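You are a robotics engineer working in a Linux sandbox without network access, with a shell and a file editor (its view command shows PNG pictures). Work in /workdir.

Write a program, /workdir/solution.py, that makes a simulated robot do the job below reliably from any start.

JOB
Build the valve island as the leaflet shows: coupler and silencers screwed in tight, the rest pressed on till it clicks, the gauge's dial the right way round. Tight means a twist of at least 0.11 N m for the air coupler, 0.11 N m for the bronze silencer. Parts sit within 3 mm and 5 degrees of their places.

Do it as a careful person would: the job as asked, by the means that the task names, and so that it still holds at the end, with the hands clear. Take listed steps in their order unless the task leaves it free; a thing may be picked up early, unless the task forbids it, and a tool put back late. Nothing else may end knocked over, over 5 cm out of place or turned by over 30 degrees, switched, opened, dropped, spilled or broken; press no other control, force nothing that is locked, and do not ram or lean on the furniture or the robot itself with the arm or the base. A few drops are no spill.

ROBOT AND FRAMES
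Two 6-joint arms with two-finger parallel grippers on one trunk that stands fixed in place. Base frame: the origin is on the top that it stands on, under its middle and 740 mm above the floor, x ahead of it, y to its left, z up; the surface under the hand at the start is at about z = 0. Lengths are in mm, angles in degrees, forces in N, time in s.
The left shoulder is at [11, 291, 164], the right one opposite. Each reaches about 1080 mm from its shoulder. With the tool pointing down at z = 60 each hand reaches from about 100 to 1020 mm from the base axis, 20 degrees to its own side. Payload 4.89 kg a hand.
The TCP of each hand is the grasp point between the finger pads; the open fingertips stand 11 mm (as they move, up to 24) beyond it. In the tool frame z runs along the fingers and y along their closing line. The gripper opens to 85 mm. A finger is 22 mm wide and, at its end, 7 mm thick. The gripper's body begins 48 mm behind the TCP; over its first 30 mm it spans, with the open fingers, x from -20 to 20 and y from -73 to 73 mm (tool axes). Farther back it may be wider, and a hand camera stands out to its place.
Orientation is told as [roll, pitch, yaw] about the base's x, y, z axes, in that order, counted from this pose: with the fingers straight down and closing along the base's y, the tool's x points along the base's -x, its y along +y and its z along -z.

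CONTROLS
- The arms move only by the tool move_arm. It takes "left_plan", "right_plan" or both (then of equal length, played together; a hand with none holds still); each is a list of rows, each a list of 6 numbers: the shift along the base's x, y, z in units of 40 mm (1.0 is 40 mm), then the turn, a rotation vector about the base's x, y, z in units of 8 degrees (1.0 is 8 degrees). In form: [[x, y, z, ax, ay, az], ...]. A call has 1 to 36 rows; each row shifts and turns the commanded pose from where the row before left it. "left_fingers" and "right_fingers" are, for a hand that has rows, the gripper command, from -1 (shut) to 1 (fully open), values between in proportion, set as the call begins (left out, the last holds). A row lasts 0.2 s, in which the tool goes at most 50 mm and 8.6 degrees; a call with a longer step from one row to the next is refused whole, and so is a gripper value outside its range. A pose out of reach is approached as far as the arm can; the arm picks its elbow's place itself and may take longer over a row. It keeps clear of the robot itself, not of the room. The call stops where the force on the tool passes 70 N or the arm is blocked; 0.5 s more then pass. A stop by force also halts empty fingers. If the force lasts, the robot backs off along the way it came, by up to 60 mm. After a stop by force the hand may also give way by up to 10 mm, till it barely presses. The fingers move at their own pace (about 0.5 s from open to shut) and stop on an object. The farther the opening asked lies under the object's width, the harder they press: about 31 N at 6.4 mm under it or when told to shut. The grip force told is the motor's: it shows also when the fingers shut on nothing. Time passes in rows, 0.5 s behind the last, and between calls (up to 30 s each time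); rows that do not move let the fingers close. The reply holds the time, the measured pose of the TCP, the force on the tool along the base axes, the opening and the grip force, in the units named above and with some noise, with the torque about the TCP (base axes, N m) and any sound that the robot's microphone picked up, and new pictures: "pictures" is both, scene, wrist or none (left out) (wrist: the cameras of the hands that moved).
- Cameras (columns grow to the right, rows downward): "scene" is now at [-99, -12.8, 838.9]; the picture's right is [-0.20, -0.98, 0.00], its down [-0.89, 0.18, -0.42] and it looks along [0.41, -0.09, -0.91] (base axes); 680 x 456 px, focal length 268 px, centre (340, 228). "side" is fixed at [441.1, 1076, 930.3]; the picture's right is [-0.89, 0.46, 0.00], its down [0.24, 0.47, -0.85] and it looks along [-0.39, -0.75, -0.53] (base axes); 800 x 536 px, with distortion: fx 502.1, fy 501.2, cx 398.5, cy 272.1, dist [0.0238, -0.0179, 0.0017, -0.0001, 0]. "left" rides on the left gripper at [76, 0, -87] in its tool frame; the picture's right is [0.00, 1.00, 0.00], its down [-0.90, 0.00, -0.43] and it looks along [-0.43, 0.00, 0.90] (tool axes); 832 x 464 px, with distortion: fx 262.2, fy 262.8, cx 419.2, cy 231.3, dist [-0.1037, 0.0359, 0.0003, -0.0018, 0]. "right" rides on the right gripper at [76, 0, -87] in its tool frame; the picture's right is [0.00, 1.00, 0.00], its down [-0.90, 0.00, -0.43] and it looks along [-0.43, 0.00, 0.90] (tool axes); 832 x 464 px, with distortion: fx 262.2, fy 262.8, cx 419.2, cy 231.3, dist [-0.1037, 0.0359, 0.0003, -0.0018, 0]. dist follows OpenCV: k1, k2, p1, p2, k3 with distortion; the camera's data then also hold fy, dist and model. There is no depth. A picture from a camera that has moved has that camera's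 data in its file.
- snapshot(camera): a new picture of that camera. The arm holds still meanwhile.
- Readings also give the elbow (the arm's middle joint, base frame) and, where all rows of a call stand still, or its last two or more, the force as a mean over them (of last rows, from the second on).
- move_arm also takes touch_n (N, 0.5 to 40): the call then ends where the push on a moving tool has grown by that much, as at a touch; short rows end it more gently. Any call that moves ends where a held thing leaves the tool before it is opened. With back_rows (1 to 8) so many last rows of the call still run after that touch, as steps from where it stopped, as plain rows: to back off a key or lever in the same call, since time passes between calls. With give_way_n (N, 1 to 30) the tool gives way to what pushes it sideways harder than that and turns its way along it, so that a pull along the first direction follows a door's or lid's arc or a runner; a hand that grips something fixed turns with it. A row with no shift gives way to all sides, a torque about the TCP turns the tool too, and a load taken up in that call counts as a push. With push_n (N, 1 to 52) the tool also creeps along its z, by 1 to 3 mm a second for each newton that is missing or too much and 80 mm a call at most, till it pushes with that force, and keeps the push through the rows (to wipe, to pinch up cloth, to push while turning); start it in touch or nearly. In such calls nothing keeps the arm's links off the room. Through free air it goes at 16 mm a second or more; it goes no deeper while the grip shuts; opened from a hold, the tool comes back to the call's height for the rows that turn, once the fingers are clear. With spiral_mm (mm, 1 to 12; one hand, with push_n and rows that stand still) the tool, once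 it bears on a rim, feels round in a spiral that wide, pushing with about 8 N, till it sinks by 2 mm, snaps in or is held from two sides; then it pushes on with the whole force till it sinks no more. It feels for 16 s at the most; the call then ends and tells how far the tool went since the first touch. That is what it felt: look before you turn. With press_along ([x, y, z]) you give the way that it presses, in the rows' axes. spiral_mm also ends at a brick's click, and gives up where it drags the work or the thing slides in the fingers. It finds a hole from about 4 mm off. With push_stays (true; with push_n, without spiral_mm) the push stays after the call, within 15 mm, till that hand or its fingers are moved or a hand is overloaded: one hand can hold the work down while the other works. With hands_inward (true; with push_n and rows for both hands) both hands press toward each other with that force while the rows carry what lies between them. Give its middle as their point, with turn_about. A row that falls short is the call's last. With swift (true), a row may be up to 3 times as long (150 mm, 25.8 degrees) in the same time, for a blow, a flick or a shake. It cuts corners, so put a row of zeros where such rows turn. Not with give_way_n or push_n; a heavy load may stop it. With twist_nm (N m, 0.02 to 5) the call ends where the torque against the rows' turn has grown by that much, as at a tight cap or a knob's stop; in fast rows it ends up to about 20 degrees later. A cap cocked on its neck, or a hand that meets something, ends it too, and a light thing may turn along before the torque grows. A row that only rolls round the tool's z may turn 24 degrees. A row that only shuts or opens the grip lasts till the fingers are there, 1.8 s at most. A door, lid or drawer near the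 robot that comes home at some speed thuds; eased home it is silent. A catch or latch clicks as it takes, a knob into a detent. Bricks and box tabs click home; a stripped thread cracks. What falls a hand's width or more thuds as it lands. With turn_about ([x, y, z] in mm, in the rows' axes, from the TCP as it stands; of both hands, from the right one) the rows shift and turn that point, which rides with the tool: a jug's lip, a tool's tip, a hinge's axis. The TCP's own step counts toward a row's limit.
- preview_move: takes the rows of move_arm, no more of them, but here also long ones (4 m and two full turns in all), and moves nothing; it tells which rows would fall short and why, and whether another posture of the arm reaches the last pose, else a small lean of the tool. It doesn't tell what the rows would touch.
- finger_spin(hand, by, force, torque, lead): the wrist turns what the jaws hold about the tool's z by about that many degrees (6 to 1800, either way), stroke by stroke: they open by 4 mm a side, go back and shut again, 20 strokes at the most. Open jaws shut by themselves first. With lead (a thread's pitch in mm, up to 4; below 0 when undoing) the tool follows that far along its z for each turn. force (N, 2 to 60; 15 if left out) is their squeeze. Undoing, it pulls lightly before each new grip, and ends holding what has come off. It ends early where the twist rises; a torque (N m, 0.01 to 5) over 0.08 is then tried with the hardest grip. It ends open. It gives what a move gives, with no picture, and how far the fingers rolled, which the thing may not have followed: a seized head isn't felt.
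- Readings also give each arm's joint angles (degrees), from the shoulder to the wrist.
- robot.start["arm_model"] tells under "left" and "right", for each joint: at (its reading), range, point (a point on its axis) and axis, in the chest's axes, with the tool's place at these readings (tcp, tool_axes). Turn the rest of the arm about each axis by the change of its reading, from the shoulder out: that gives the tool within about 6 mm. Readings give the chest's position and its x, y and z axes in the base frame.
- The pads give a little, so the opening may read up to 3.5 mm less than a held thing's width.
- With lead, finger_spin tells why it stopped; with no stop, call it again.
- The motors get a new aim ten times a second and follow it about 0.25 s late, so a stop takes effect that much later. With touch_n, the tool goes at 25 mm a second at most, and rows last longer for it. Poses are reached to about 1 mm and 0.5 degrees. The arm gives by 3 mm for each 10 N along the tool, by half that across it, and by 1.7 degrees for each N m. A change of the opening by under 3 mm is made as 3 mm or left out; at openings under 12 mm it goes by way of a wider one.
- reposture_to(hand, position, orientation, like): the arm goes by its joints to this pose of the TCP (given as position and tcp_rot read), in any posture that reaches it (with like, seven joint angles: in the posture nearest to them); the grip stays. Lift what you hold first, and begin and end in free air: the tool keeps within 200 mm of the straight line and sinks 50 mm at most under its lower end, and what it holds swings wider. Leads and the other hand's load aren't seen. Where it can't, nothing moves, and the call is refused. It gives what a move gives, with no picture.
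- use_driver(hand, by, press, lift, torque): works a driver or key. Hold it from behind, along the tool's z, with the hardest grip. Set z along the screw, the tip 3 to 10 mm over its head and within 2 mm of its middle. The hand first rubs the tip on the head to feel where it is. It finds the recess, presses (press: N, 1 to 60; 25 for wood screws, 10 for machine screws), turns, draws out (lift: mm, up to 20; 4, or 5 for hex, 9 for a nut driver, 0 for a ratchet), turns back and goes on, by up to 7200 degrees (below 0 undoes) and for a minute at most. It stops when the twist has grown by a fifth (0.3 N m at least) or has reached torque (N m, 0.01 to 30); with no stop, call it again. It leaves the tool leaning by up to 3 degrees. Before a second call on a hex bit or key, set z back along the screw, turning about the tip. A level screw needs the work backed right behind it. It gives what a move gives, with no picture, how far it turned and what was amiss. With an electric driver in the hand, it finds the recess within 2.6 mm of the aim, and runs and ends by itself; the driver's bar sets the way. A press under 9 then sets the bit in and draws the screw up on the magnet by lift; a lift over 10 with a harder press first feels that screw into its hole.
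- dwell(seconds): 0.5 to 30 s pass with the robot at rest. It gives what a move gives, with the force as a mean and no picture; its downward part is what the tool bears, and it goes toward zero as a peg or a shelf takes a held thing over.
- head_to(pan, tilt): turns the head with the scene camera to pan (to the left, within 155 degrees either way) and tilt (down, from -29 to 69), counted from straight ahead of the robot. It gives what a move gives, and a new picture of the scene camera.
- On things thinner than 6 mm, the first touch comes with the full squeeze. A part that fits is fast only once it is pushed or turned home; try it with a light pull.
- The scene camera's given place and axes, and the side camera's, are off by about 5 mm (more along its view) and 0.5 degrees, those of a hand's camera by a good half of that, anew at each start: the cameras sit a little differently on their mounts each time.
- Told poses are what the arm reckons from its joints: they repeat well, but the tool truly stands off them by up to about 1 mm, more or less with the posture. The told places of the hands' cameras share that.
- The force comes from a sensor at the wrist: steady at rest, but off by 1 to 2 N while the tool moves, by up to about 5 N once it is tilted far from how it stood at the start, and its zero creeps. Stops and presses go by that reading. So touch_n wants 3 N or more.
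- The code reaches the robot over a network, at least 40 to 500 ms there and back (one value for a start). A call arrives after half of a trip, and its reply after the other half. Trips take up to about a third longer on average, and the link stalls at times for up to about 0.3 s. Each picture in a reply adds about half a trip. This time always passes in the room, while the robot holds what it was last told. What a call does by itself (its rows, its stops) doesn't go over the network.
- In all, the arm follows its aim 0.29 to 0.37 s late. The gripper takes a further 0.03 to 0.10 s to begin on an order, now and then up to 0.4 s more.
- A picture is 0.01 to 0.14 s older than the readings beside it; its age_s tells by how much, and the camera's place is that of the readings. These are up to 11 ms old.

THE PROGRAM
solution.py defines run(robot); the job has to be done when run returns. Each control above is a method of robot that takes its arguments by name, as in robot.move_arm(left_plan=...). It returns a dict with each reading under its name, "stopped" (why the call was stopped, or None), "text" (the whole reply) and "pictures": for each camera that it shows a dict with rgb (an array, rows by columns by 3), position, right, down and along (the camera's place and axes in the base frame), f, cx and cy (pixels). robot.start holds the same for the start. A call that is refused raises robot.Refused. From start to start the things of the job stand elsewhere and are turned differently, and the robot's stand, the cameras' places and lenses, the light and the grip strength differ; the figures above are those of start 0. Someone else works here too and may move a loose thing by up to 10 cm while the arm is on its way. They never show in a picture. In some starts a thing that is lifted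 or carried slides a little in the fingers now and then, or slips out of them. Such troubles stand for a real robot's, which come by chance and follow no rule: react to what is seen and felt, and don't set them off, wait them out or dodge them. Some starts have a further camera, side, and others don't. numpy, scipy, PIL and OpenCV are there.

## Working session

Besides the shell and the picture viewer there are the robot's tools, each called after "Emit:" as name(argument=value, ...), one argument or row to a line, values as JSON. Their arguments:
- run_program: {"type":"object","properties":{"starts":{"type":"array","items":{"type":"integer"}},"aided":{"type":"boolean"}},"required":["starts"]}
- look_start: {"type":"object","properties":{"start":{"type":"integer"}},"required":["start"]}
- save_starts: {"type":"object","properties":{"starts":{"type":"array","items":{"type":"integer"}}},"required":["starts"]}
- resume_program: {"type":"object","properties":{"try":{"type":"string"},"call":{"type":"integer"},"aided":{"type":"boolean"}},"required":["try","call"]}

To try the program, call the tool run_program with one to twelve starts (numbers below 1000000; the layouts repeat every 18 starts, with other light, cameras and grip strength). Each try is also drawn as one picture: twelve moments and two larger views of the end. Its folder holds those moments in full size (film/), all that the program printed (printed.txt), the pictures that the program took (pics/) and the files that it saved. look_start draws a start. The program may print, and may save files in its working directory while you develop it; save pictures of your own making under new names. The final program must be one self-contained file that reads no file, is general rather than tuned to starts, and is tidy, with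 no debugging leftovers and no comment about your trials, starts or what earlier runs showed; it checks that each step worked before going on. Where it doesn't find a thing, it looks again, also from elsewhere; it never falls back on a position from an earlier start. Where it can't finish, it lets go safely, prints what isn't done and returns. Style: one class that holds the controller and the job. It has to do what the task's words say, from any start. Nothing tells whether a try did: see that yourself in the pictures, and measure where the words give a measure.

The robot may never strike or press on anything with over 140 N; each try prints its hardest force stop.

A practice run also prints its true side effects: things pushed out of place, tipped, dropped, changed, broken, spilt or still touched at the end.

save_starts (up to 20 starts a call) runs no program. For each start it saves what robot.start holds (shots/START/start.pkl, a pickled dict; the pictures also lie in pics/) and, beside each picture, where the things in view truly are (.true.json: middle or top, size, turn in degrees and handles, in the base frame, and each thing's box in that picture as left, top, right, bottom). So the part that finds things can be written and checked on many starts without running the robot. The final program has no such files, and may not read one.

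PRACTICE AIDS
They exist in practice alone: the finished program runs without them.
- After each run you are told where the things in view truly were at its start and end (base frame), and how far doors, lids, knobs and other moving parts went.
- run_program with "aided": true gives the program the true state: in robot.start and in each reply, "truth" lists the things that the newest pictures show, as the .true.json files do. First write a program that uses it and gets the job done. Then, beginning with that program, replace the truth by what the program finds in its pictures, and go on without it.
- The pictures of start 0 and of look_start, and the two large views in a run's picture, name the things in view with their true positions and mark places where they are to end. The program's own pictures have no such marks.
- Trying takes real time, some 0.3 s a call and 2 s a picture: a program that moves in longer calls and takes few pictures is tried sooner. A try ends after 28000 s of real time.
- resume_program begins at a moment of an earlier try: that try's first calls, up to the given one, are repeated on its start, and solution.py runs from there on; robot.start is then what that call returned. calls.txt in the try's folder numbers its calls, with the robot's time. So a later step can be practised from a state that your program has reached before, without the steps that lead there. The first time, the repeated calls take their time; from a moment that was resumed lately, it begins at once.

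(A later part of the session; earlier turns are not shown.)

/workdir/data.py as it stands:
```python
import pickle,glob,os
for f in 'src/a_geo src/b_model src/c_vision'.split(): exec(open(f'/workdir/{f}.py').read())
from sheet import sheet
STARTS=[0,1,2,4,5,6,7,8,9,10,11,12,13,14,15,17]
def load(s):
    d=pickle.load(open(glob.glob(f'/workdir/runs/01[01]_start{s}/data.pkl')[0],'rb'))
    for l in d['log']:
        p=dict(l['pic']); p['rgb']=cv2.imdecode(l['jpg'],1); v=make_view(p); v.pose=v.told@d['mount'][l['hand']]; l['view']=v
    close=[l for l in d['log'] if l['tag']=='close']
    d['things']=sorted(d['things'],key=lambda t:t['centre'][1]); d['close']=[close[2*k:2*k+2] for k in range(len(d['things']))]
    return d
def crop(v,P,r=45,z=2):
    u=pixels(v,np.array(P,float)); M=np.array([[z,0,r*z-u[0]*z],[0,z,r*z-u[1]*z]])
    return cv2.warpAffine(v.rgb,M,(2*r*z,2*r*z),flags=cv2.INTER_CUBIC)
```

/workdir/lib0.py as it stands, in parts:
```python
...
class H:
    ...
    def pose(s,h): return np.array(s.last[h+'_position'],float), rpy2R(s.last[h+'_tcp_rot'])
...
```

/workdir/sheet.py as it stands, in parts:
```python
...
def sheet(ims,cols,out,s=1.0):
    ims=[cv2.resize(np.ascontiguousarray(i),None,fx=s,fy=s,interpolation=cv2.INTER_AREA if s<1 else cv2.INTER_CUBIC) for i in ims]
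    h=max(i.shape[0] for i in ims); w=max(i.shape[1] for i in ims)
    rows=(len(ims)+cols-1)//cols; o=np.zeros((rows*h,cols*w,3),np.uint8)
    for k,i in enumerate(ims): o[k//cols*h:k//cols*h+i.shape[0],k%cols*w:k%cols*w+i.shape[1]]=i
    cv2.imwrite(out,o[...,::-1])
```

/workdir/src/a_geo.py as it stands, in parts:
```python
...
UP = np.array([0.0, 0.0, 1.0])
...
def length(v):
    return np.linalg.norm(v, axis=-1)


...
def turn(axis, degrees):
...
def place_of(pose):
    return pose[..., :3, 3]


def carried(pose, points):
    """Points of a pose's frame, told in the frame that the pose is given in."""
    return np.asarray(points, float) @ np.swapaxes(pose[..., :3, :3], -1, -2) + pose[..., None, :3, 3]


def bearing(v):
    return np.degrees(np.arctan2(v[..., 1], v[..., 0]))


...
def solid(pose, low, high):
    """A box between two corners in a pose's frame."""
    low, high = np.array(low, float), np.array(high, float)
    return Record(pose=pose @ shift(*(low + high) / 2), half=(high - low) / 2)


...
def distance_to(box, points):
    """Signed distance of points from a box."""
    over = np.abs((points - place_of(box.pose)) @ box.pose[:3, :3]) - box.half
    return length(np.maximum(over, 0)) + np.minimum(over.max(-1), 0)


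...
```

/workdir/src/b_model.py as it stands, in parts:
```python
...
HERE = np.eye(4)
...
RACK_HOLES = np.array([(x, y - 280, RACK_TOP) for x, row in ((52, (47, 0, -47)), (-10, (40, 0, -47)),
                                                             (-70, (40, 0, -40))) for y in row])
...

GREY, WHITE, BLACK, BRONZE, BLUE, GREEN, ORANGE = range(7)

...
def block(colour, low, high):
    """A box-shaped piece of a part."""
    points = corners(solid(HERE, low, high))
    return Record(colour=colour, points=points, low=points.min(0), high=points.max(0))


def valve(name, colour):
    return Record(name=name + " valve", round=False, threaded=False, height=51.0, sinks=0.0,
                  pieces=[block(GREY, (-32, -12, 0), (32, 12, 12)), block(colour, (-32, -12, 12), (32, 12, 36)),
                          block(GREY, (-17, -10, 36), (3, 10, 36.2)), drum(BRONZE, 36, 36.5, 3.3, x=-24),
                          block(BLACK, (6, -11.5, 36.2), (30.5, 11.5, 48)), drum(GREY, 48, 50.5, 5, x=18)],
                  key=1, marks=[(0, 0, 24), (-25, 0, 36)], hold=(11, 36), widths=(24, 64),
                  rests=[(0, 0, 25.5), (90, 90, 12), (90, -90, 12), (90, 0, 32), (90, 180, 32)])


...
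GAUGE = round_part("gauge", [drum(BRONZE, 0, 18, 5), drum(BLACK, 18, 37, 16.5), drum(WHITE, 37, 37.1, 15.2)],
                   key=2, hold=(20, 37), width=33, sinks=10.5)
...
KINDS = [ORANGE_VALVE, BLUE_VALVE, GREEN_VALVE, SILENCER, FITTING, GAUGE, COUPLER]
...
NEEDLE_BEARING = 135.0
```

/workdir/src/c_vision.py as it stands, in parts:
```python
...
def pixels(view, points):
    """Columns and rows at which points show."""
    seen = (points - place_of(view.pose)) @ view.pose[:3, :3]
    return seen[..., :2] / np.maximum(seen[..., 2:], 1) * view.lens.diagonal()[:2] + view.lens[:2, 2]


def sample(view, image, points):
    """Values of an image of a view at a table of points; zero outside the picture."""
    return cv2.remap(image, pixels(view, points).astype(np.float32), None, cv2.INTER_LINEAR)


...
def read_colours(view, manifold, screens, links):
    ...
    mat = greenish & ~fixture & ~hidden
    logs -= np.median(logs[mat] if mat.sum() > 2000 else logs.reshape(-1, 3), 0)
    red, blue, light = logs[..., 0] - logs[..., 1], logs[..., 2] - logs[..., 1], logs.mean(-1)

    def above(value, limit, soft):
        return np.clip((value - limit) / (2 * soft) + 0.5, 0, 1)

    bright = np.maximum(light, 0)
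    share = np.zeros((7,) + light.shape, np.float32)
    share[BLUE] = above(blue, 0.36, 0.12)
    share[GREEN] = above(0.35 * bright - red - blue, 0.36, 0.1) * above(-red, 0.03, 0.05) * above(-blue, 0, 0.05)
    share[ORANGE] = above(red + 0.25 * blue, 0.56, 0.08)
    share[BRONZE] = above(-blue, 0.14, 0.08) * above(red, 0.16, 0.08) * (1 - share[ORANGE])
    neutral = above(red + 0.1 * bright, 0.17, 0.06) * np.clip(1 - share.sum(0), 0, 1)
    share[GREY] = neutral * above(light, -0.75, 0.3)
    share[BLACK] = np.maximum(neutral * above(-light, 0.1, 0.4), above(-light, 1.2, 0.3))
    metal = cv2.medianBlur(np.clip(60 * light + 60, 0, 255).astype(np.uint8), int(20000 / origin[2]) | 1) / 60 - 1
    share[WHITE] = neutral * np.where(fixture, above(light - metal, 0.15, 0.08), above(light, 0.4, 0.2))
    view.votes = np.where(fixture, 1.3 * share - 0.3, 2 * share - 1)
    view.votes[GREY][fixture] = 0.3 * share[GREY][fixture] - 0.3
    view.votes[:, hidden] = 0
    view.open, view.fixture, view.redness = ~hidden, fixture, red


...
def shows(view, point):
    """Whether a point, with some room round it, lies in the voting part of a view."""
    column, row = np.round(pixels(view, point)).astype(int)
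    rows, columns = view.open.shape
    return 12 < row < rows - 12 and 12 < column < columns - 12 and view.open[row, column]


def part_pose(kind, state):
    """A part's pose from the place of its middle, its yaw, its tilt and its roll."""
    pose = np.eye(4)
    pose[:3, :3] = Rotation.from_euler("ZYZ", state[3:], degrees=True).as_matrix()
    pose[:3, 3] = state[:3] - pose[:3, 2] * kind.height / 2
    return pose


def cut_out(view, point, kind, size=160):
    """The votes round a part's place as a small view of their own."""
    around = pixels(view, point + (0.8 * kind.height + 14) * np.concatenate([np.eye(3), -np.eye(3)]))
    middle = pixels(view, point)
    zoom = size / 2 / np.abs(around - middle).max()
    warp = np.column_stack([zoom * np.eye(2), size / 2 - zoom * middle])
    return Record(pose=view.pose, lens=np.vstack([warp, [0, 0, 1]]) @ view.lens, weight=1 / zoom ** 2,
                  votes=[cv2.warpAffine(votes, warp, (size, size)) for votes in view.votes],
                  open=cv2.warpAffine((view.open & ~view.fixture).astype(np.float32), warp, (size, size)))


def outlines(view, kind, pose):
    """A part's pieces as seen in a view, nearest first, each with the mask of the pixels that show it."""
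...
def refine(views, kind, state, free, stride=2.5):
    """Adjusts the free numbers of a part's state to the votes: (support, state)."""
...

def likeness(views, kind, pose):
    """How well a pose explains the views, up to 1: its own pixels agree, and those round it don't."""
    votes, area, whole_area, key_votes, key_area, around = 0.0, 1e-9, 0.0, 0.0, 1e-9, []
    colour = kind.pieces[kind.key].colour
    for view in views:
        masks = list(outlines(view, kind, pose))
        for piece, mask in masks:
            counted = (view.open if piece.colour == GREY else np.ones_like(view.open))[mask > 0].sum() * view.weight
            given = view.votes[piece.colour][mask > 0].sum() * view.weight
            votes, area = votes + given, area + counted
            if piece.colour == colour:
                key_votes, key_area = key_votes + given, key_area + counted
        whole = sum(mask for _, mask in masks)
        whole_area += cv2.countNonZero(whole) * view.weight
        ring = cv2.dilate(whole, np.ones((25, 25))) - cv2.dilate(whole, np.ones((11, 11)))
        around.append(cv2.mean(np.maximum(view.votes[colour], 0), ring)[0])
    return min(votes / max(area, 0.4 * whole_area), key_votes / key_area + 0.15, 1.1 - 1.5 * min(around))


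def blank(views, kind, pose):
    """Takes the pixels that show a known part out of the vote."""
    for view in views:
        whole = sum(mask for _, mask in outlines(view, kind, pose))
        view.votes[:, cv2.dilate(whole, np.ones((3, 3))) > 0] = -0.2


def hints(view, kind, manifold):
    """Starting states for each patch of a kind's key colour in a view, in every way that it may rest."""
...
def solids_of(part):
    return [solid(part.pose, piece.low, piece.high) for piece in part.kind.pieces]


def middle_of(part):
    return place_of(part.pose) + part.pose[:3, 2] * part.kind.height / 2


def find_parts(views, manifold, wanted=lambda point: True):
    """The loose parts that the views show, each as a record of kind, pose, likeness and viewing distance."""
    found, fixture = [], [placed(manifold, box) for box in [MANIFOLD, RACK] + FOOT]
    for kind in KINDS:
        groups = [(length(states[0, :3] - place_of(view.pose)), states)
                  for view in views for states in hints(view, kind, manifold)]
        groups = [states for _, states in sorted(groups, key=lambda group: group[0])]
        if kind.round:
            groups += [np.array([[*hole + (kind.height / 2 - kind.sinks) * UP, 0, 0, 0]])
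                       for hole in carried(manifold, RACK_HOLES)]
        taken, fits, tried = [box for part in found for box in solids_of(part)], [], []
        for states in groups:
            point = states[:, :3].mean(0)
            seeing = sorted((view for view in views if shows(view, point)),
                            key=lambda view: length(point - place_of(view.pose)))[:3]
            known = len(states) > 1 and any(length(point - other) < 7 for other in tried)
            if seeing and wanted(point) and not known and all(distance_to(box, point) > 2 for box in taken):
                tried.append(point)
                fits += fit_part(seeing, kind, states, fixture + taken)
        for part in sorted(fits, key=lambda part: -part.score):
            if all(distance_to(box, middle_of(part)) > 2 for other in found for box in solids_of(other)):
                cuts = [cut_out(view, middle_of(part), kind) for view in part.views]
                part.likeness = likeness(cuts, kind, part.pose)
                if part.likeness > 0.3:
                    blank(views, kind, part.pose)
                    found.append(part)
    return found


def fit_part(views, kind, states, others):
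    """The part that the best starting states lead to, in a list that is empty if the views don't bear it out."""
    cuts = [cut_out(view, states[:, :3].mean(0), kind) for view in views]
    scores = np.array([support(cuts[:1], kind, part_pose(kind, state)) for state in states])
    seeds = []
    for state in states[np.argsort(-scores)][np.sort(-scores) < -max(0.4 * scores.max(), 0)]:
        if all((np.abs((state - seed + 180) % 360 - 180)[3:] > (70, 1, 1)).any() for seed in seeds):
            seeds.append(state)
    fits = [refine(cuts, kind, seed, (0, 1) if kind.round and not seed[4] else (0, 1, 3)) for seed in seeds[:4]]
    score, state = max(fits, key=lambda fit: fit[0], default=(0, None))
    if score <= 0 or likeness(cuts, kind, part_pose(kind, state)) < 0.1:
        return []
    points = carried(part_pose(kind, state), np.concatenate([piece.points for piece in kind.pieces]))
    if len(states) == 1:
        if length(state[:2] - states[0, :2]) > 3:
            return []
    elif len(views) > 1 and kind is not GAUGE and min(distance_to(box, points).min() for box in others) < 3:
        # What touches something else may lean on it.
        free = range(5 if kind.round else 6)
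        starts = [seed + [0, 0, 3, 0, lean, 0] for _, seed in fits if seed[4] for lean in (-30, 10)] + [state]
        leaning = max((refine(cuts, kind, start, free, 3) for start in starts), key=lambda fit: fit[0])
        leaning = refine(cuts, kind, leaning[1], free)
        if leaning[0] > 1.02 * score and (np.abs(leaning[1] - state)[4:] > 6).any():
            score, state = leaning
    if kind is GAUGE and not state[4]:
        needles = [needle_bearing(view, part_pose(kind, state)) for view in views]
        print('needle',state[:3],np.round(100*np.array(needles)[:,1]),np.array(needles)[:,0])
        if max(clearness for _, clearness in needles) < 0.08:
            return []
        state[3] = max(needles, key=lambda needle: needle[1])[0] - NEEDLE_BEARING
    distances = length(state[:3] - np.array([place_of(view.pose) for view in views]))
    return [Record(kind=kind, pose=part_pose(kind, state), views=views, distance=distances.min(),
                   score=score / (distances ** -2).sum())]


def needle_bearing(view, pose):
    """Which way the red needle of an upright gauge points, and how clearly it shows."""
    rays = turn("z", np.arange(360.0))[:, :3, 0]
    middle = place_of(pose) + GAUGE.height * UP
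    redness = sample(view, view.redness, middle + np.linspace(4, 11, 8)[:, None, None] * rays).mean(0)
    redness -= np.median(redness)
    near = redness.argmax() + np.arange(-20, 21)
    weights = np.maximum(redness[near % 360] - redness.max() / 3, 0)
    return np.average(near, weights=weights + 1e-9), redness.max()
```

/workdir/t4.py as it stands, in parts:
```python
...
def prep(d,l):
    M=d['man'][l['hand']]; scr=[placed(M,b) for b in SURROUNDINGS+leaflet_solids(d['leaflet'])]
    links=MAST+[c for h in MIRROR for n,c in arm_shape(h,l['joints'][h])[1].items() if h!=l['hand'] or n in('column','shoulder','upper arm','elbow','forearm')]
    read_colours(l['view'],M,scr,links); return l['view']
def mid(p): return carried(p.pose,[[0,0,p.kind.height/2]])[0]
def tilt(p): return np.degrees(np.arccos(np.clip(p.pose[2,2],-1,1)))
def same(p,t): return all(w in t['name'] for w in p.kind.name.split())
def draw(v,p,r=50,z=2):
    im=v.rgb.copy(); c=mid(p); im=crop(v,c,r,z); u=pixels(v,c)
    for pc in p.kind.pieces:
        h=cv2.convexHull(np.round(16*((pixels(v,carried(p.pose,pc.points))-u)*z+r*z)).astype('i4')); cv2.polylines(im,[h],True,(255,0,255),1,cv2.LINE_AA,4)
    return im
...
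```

```bash
cd /workdir && python - <<'E'
s=open('src/c_vision.py').read()
s=s.replace('''    view.votes[GREY][fixture] = 0.3 * share[GREY][fixture] - 0.3
''','''    for colour, most in ((GREY, 0), (BLACK, 0), (WHITE, 0.3)):
        view.votes[colour][fixture] = (0.3 + most) * share[colour][fixture] - 0.3
''')
s=s.replace("counted = (view.open if piece.colour == GREY else np.ones_like(view.open))[mask > 0].sum() * view.weight",
"counted = (view.open if piece.colour < BRONZE else view.seen)[mask > 0].sum() * view.weight")
s=s.replace('''                  open=cv2.warpAffine((view.open & ~view.fixture).astype(np.float32), warp, (size, size)))''',
'''                  seen=cv2.warpAffine(view.open.astype(np.float32), warp, (size, size)),
                  open=cv2.warpAffine((view.open & ~view.fixture).astype(np.float32), warp, (size, size)))''')
i=s.index("        for part in sorted(fits, key"); j=s.index("def fit_part")
s=s[:i]+'''        for part in sorted(fits, key=lambda part: -part.score):
            if all(distance_to(box, middle_of(part)) > 2 for other in found for box in solids_of(other)):
                part.likeness = likeness(part.views, kind, part.pose)
                if part.likeness > 0.3:
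                    blank(views, kind, part.pose)
                    found.append(part)
    return found


'''+s[j:]
s=s.replace('''    if score <= 0 or likeness(cuts, kind, part_pose(kind, state)) < 0.1:
        return []
''','''    if score <= 0 or likeness(views, kind, part_pose(kind, state)) < 0.1:
        return []
''')
i=s.index("    if kind is GAUGE and not state[4]:"); j=s.index("    distances = length(state")
s=s[:i]+'''    if kind is GAUGE and not state[4]:
        state[3] = find_needle(views, part_pose(kind, state))[0] - NEEDLE_BEARING
'''+s[j:]
i=s.index("def needle_bearing")
s=s[:i].rstrip()+"\n"
s=s.replace('''def likeness(views, kind, pose):
    """How well a pose explains the views, up to 1: its own pixels agree, and those round it don't."""
''','''def find_needle(views, pose):
    """Which way the red needle of an upright gauge points, and how clearly all the views show it."""
    dial = place_of(pose) + GAUGE.height * UP + np.linspace(4, 11, 8)[:, None, None] * turn("z", np.arange(360))[:, :3, 0]
    redness = np.array([sample(view, view.redness, dial).mean(0) for view in views])
    redness = (redness - np.median(redness, 1, keepdims=True)).min(0)
    near = redness.argmax() + np.arange(-20, 21)
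    weights = np.maximum(redness[near % 360] - redness.max() / 3, 0)
    return np.average(near, weights=weights + 1e-9), redness.max()


def likeness(views, kind, pose):
    """How well a pose explains the views, up to 1: its own pixels agree, and those round it don't."""
    if kind is GAUGE and pose[2, 2] > 0.99:
        return min(4.5 * find_needle(views, pose)[1], 1)
''')
s=s.replace('''    colour = kind.pieces[kind.key].colour
    for view in views:
''','''    colour = kind.pieces[kind.key].colour
    for view in (cut_out(view, carried(pose, [[0, 0, kind.height / 2]])[0], kind) for view in views):
''')
open('src/c_vision.py','w').write(s)
E
cat > r4.sh <<'E'
(python t4.py 0 1 2 4 5 6 7 8 > o1.txt 2>&1 & python t4.py 9 10 11 12 13 14 15 17 > o2.txt 2>&1; wait); cat o1.txt o2.txt | sed ':a;N;$!ba;s/\n  min/ min/g' | head -70
E
bash r4.sh
```

```text
start 0 14 0.6 4.0 min blu 0.54
start 1 14 0.6 3.5 min blu 0.48
start 2 14 0.5 3.8
   off bronze silencer [362.0, -270.0, 34.0] 0 [ 362.8 -268.2   41. ] 0 0.7 min gre 0.43
start 4 14 0.6 2.4
   off push-in fitting [325.0, -274.0, 10.0] 101 [ 325.3 -274.2    8. ] 90 0.86 min gau 0.51
start 5 14 0.6 4.9
   off push-in fitting [235.0, 4.0, 11.0] 105 [235.3   2.6   8. ] 90 0.41 min blu 0.39
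start 6 13 0.6 3.6
   MISSED blue solenoid valve [302.0, 176.0, 26.0] 0 min fit 0.54
start 7 14 0.5 3.2 min fit 0.64
start 8 13 0.6 2.3
   MISSED pressure gauge [300.0, -417.0, 28.0] 0 min gre 0.54
start 9 14 0.6 2.5
   MISSED push-in fitting [132.0, -316.0, 8.0] 90 min blu 0.46
   FALSE coupler [ 120.3 -319.2   11. ] [-189.5 -330. ] 90 0.42
start 10 13 0.6 2.2
   MISSED blue solenoid valve [458.0, 108.0, 26.0] 0 min fit 0.51
start 11 13 0.7 2.9
   MISSED pressure gauge [250.0, -767.0, 28.0] 0 min blu 0.39
start 12 14 0.6 2.4 min cou 0.54
start 13 14 0.6 3.7 min blu 0.46
start 14 14 0.6 4.1
   off air coupler [409.0, -316.0, 11.0] 90 [ 408.3 -316.1   11.3] 98 0.78 min gau 0.63
start 15 14 0.6 3.0
   off bronze silencer [393.0, -334.0, 10.0] 91 [ 390.9 -335.5   13.8] 78 0.89 min blu 0.46
start 17 13 0.6 3.0
   MISSED pressure gauge [207.0, -399.0, 19.0] 0
   off air coupler [368.0, -294.0, 19.0] 48 [ 366.8 -285.7   23.5] 0 0.91 min ora 0.40
```

```bash
cd /workdir && cat > t6.py <<'E'
from t4 import *
ims=[]
for s,name,near in ((6,'blue',(302,176)),(10,'blue',(458,108)),(8,'gauge',(300,-417)),(11,'gauge',(250,-767)),(17,'gauge',(207,-399)),(9,'fitting',(132,-316))):
    d=load(s); M=d['man']['right']
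    k=[i for i,t in enumerate(d['things']) if length(np.array(t['centre'][:2])-near)<3][0]; t=d['things'][k]
    V=[prep(d,l) for l in d['log'] if l['tag']=='survey']; c=np.array(t['centre'],float)
    V=sorted((v for v in V if shows(v,c)),key=lambda v:length(c-place_of(v.pose)))[:3]
    kind=[q for q in KINDS if name in q.name][0]
    best=max((refine([cut_out(v,c,kind) for v in V],kind,np.array([*c,y,t['tilt'],0.]),(0,1,3)) for y in range(0,360,45)),key=lambda f:f[0]); 
    p=Record(kind=kind,pose=part_pose(kind,best[1]))
    H=[h for v in V for h in hints(v,kind,M) if length(h[:,:3].mean(0)-c)<45]
    print(s,best[1],round(100*likeness(V,kind,p.pose)),[round(100*likeness([v],kind,p.pose)) for v in V],len(H),[round(length(h[:,:3]-c).min()) for h in H])
    for v in (V+[V[0]]*3)[:3]: ims.append(draw(v,p,40,3))
sheet(ims,6,'v/a.png')
E
python t6.py
```

```text
6 [302.6 175.9  26.   18.7   0.    0. ] 43 [46, 42, 42] 7 [3, 7, 3, 9, 8, 2, 7]
10 [457.8 107.6  26.   15.1   0.    0. ] 39 [38, 40] 5 [1, 7, 1, 8, 6]
8 [ 299.7 -416.6   28.     5.7    0.     0. ] 0 [3, 89, 71] 4 [15, 10, 17, 9]
11 [ 250.4 -767.1   28.     6.2    0.     0. ] 57 [62, 59] 0 []
17 [ 205.8 -398.7   19.     0.9    0.     0. ] 34 [65, 60, 34] 2 [5, 7]
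9 [ 131.3 -315.2    8.   220.1   90.     0. ] -85 [-85] 0 []
```

View /workdir/v/a.png

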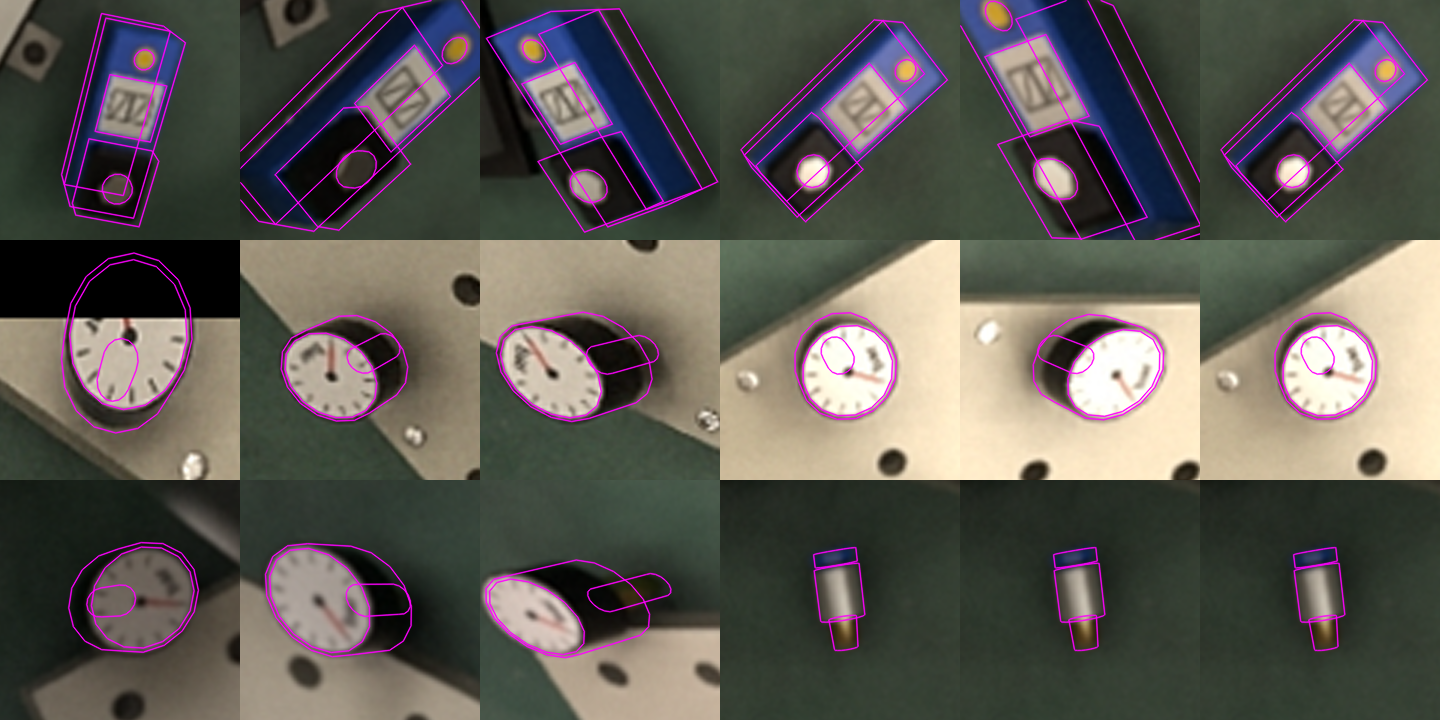

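```bash
cd /workdir && cat > t7.py <<'E'
from t4 import *
for s,name,near in ((6,'blue',(302,176)),(10,'blue',(458,108)),(9,'fitting',(132,-316))):
    d=load(s); M=d['man']['right']
    k=[i for i,t in enumerate(d['things']) if length(np.array(t['centre'][:2])-near)<3][0]; t=d['things'][k]
    V=[prep(d,l) for l in d['log'] if l['tag']=='survey']; c=np.array(t['centre'],float)
    V=sorted((v for v in V if shows(v,c)),key=lambda v:length(c-place_of(v.pose)))[:3]
    kind=[q for q in KINDS if name in q.name][0]
    H=[h for v in V for h in hints(v,kind,M) if length(h[:,:3].mean(0)-c)<45]
    for h in H:
        f=fit_part(V,kind,h,[solid(HERE,(0,0,0),(1,1,1))]); print(s,h[:,:3].mean(0),[(mid(p),round(tilt(p)),round(100*likeness(V,kind,p.pose))) for p in f])
    best=max((refine([cut_out(v,c,kind) for v in V],kind,np.array([*c,y,t['tilt'],0.]),(0,1,3)) for y in range(0,360,45)),key=lambda f:f[0]); P=part_pose(kind,best[1])
    for v in V:
        cu=cut_out(v,c,kind); print([(pc.colour,round(m.sum()*cu.weight),round(100*cv2.mean(cu.votes[pc.colour],m)[0])) for pc,m in outlines(cu,kind,P)])
    if s==9:
        u=pixels(V[0],carried(P,[[0,0,32]])[0]).round().astype(int); print(V[0].rgb[u[1]-3:u[1]+4,u[0]],V[0].rgb[u[1]-12,u[0]], np.median(V[0].rgb[:245].reshape(-1,3),0)); cv2.imwrite('v/a.png',V[0].rgb[...,::-1])
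E
python t7.py
```

```text
6 [280.9 164.2  22.7] []
6 [313.8 171.8  22.7] []
6 [277.9 162.1  22.7] [(array([302.6, 175.7,  25.5]), 0, 43)]
6 [307.9 168.2  22.7] []
6 [329.9 177.6  22.7] []
6 [278.2 174.3  22.7] []
6 [306.1 185.4  22.7] []
[(0, 83, 97), (2, 556, 6), (3, 41, 22), (0, 391, 64), (4, 767, 83), (0, 116, -99)]
[(0, 142, 88), (2, 954, 23), (3, 64, 27), (0, 520, 74), (4, 1664, 73), (0, 385, -88)]
[(0, 114, 99), (2, 722, 10), (3, 51, 18), (0, 475, 28), (4, 1549, 86), (0, 399, -87)]
10 [435.3  94.7  22.7] []
10 [466.1 101.5  22.7] []
10 [432.  107.7  22.7] []
10 [457.9 116.4  22.7] []
10 [476.4 121.4  22.7] []
[(0, 100, 100), (2, 584, -16), (3, 47, -5), (0, 449, 73), (4, 888, 75), (0, 136, -100)]
[(0, 164, 99), (2, 1126, 13), (3, 80, 23), (0, 658, 73), (4, 2286, 77), (0, 602, -96)]
[(4, 77, 0), (0, 283, 69), (3, 86, 65)]
[[ 36  45  62]
 [ 46  58  85]
 [ 55  66 100]
 [ 57  66  99]
 [ 46  51  75]
 [ 51  52  64]
 [ 95  91  92]] [35 43 35] [49. 59. 48.]
```

```bash
cd /workdir && python - <<'E'
s=open('src/b_model.py').read()
s=s.replace("GREY, WHITE, BLACK, BRONZE, BLUE, GREEN, ORANGE = range(7)","GREY, WHITE, BLACK, DULL, BRONZE, BLUE, GREEN, ORANGE = range(8)")
s=s.replace("block(GREY, (-32, -12, 0), (32, 12, 12))","block(DULL, (-32, -12, 0), (32, 12, 12))")
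s=s.replace("block(BLACK, (6, -11.5, 36.2)","block(DULL, (6, -11.5, 36.2)")
open('src/b_model.py','w').write(s)
s=open('src/c_vision.py').read()
s=s.replace("share = np.zeros((7,)","share = np.zeros((8,)")
s=s.replace("share[BLUE] = above(blue, 0.36, 0.12)","share[BLUE] = above(blue - 0.7 * np.maximum(red, 0), 0.27, 0.1)")
s=s.replace('''    metal = cv2''','''    share[DULL] = np.maximum(neutral, above(-light, 0.7, 0.2) * (1 - share[BRONZE:].max(0)))
    metal = cv2''')
s=s.replace("((GREY, 0), (BLACK, 0), (WHITE, 0.3))","((GREY, 0), (BLACK, 0), (DULL, 0), (WHITE, 0.3))")
s=s.replace('''    """Whether a point, with some room round it, lies in the voting part of a view."""
    column, row = np.round(pixels(view, point)).astype(int)
    rows, columns = view.open.shape
    return 12 < row < rows - 12 and 12 < column < columns - 12 and view.open[row, column]
''','''    """Whether a point, with some room round it, lies in the voting part of a view."""
    where = np.round(pixels(view, point + [[0, 0, 0], [14, 14, 15], [14, -14, 15], [-14, 14, 15], [-14, -14, 15]]))
    return (where >= 0).all() and (where < view.open.shape[::-1]).all() and view.open[int(where[0, 1]), int(where[0, 0])]
''')
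i=s.index("    seeds = []\n"); j=s.index("    points = carried(part_pose(kind, state), np.concatenate")
s=s[:i]+'''    area = sum(cv2.countNonZero(mask) for _, mask in outlines(cuts[0], kind, part_pose(kind, states[scores.argmax()])))
    seeds = []
    for state in states[np.argsort(-scores)][np.sort(-scores) < -max(scores.max() - 0.3 * area * cuts[0].weight,
                                                                     -0.15 * area * cuts[0].weight)]:
        if all((np.abs((state - seed + 180) % 360 - 180)[3:] > (70, 1, 1)).any() for seed in seeds):
            seeds.append(state)
    fits = [refine(cuts, kind, seed, (0, 1) if kind.round and not seed[4] else (0, 1, 3)) for seed in seeds[:4]]
    score, state = max(fits, key=lambda fit: fit[0], default=(0, None))
    if not fits or likeness(views, kind, part_pose(kind, state)) < 0.1:
        return []
'''+s[j:]
open('src/c_vision.py','w').write(s)
E
bash r4.sh
```

```text
start 0 14 0.7 4.7 min blu 0.63
start 1 14 0.7 4.0 min blu 0.59
start 2 14 0.6 4.3 min gre 0.57
start 4 14 0.6 2.7
   off push-in fitting [325.0, -274.0, 10.0] 101 [ 325.2 -274.7    8. ] 90 0.88 min gau 0.51
start 5 14 0.8 5.7
   off bronze silencer [362.0, -270.0, 34.0] 0 [ 362.9 -268.7   41. ] 0 0.72
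   off push-in fitting [235.0, 4.0, 11.0] 105 [235.5   2.3   8. ] 90 0.54 min fit 0.54
start 6 14 0.6 4.2 min blu 0.50
start 7 14 0.6 4.0 min fit 0.67
start 8 14 0.7 2.7 min gre 0.60
start 9 14 0.7 3.4
   MISSED push-in fitting [132.0, -316.0, 8.0] 90 min fit 0.49
   FALSE coupler [ 120.3 -319.2   11. ] [-189.5 -330. ] 90 0.42
start 10 15 0.7 2.6
   MISSED blue solenoid valve [176.0, -73.0, 12.0] 90 min blu 0.51
   FALSE blue valve [165.5 -59.7  32. ] [-144.3   29.8] 90 0.67
   FALSE fitting [182.8 -91.7  17.2] [-126.9   -2.2] 0 0.3
start 11 14 0.9 3.6 min blu 0.47
start 12 14 0.7 3.2 min fit 0.63
start 13 14 0.7 4.8 min blu 0.55
start 14 14 0.6 5.3
   off air coupler [409.0, -316.0, 11.0] 90 [ 408.3 -316.1   11.3] 98 0.78 min gau 0.63
start 15 14 0.7 3.6
   off bronze silencer [393.0, -334.0, 10.0] 91 [ 390.9 -335.5   13.8] 78 0.89 min ora 0.56
start 17 14 0.6 3.4
   off air coupler [368.0, -294.0, 19.0] 48 [ 366.8 -285.7   23.5] 0 0.91 min gau 0.31
```

```bash
cd /workdir && python - <<'E'
s=open('src/c_vision.py').read()
s=s.replace('''    score, state = max(fits, key=lambda fit: fit[0], default=(0, None))
''','''    # A valve on its end is rare, and needs better support to be believed.
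    score, state = max(fits, key=lambda fit: fit[0] * (0.85 if fit[1][4] and not kind.round and fit[1][5] % 180 == 0 else 1),
                       default=(0, None))
''')
s=s.replace('''        for part in sorted(fits, key=lambda part: -part.score):
''','''        for part in sorted(fits, key=lambda part: -part.score):
''')
s=s.replace('''        if kind.round:
            groups += [np.array([[*hole + (kind.height / 2 - kind.sinks) * UP, 0, 0, 0]])
                       for hole in carried(manifold, RACK_HOLES)]
''','''        if kind.round:
            groups += [np.array([[*hole + (kind.height / 2 - kind.sinks) * UP, 0, 0, 0]]) for hole in holes]
''')
s=s.replace('''    for kind in KINDS:
        groups = [(length''','''    holes = carried(manifold, RACK_HOLES)
    for kind in KINDS:
        groups = [(length''')
s=s.replace('''            if all(distance_to(box, middle_of(part)) > 2 for other in found for box in solids_of(other)):
                part.likeness''','''            on_a_hole = kind.round and length(holes - place_of(part.pose)).min() < 4.5
            if not on_a_hole and all(distance_to(box, middle_of(part)) > 2 for other in found for box in solids_of(other)):
                part.likeness''')
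open('src/c_vision.py','w').write(s)
E
cat > t8.py <<'E'
from t4 import *
E_=[];T0=time.time()
for s in map(int,sys.argv[1:]):
    d=load(s)
    for t,c in zip(d['things'],d['close']):
        M=d['man'][c[0]['hand']]; V=[prep(d,l) for l in c]; C=np.array(t['centre'],float)
        now=[q for q in c[0]['truth'] if q['name']==t['name'] and length(np.array(q['centre'])-C)<2]
        if not now: continue
        P=find_parts(V,M,lambda p:length(p-C)<70)
        p=[p for p in P if same(p,t) and length(mid(p)-C)<15]
        if not p: print(s,'MISSED',t['name'],C,t['tilt'],[(q.kind.name,mid(q),round(tilt(q))) for q in P]); continue
        p=p[0]; e=mid(p)-C; E_.append((p.kind.name[-5:],*e,p.likeness))
        if length(e)>2.2 or abs(tilt(p)-t['tilt'])>4 or p.likeness<.45 or t['tilt'] not in(0,90,91): print(s,t['name'],C,t['tilt'],e,round(tilt(p)),round(100*p.likeness))
        if p.kind is GAUGE: print(s,'gauge yaw',round((bearing(p.pose[:3,0])-t['yaw']-90+180)%360-180,1),end='; ')
        for q in P:
            if min(length(mid(q)-u['centre']) for u in c[0]['truth']+c[1]['truth'] if same(q,u) or u['name']=='leaflet' or u is t)>15: print(s,'FALSE',q.kind.name,mid(q)-C,round(100*q.likeness))
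np.set_printoptions(precision=2); print()
for n in sorted({e[0] for e in E_}):
    a=np.array([e[1:] for e in E_ if e[0]==n]); print(n,len(a),a.mean(0),a.std(0))
print((time.time()-T0)/len(E_))
E
cat > r8.sh <<'E'
(python t8.py 0 1 2 4 5 6 7 8 > o1.txt 2>&1 & python t8.py 9 10 11 12 13 14 15 17 > o2.txt 2>&1; wait); cat o1.txt o2.txt | head -80
E
bash r8.sh
```

```text
0 gauge yaw -1.3; 1 gauge yaw -2.1; 1 FALSE coupler [11.4 20.2 -1. ] 39
2 gauge yaw -0.7; 2 push-in fitting [ 268. -184.   10.] 101 [ 0.6 -0.1 -0.6] 101 84
4 gauge yaw -0.2; 4 bronze silencer [ 423. -342.   10.] 91 [ 3.3 -0.8 -0. ] 90 80
4 push-in fitting [ 325. -274.   10.] 101 [1.3 0.7 0.8] 102 93
5 gauge yaw -0.4; 5 push-in fitting [235.   4.  11.] 105 [ 0.4 -0.7 -0.4] 105 77
5 push-in fitting [390. 117.   9.] 73 [ 0.5 -0.4  0. ] 73 64
6 gauge yaw -0.2; 7 gauge yaw -1.5; 7 FALSE fitting [ -9.7 -75.9  17. ] 44
8 gauge yaw -0.2; 
encer 16 [ 0.39  0.18 -0.02  0.87] [1.05 0.71 0.08 0.04]
gauge 8 [ 0.42 -0.04 -0.34  1.  ] [0.67 0.38 0.24 0.  ]
tting 40 [ 0.34  0.01 -0.    0.78] [0.61 0.57 0.17 0.06]
upler 8 [ 0.52 -0.03  0.    0.8 ] [0.75 0.52 0.   0.07]
valve 40 [ 0.37 -0.1  -0.01  0.82] [0.65 0.71 0.08 0.07]
0.35676868685654234
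9 gauge yaw -2.1; 10 gauge yaw -0.6; 10 push-in fitting [ 236. -212.   11.] 107 [-0.5 -0.2 -1. ] 106 71
11 gauge yaw -0.4; 12 gauge yaw 0.3; 12 bronze silencer [ 400. -756.   10.] 91 [ 2. -1. -0.] 90 79
13 gauge yaw -1.7; 13 FALSE gauge [-53.   10.1   8.6] 100
13 air coupler [ 353. -180.   14.] 83 [-0.3  0.8  0.6] 82 80
14 gauge yaw -0.8; 15 gauge yaw -1.4; 17 gauge yaw 0.4; 17 bronze silencer [ 403. -376.   10.] 91 [-1.3  1.8 -0. ] 90 81
17 air coupler [ 368. -294.   19.] 48 [-1.1 -1.2  1.5] 47 81

encer 16 [-0.14  0.03 -0.05  0.85] [0.94 0.84 0.15 0.05]
gauge 8 [ 0.01 -0.06 -0.19  1.  ] [0.61 0.52 0.42 0.  ]
tting 40 [-0.16 -0.02 -0.02  0.77] [0.63 0.7  0.15 0.05]
upler 8 [-0.07 -0.11  0.26  0.76] [0.87 0.64 0.51 0.05]
valve 39 [-0.12 -0.14 -0.06  0.8 ] [0.72 0.5  0.17 0.07]
0.35603476000261736
```

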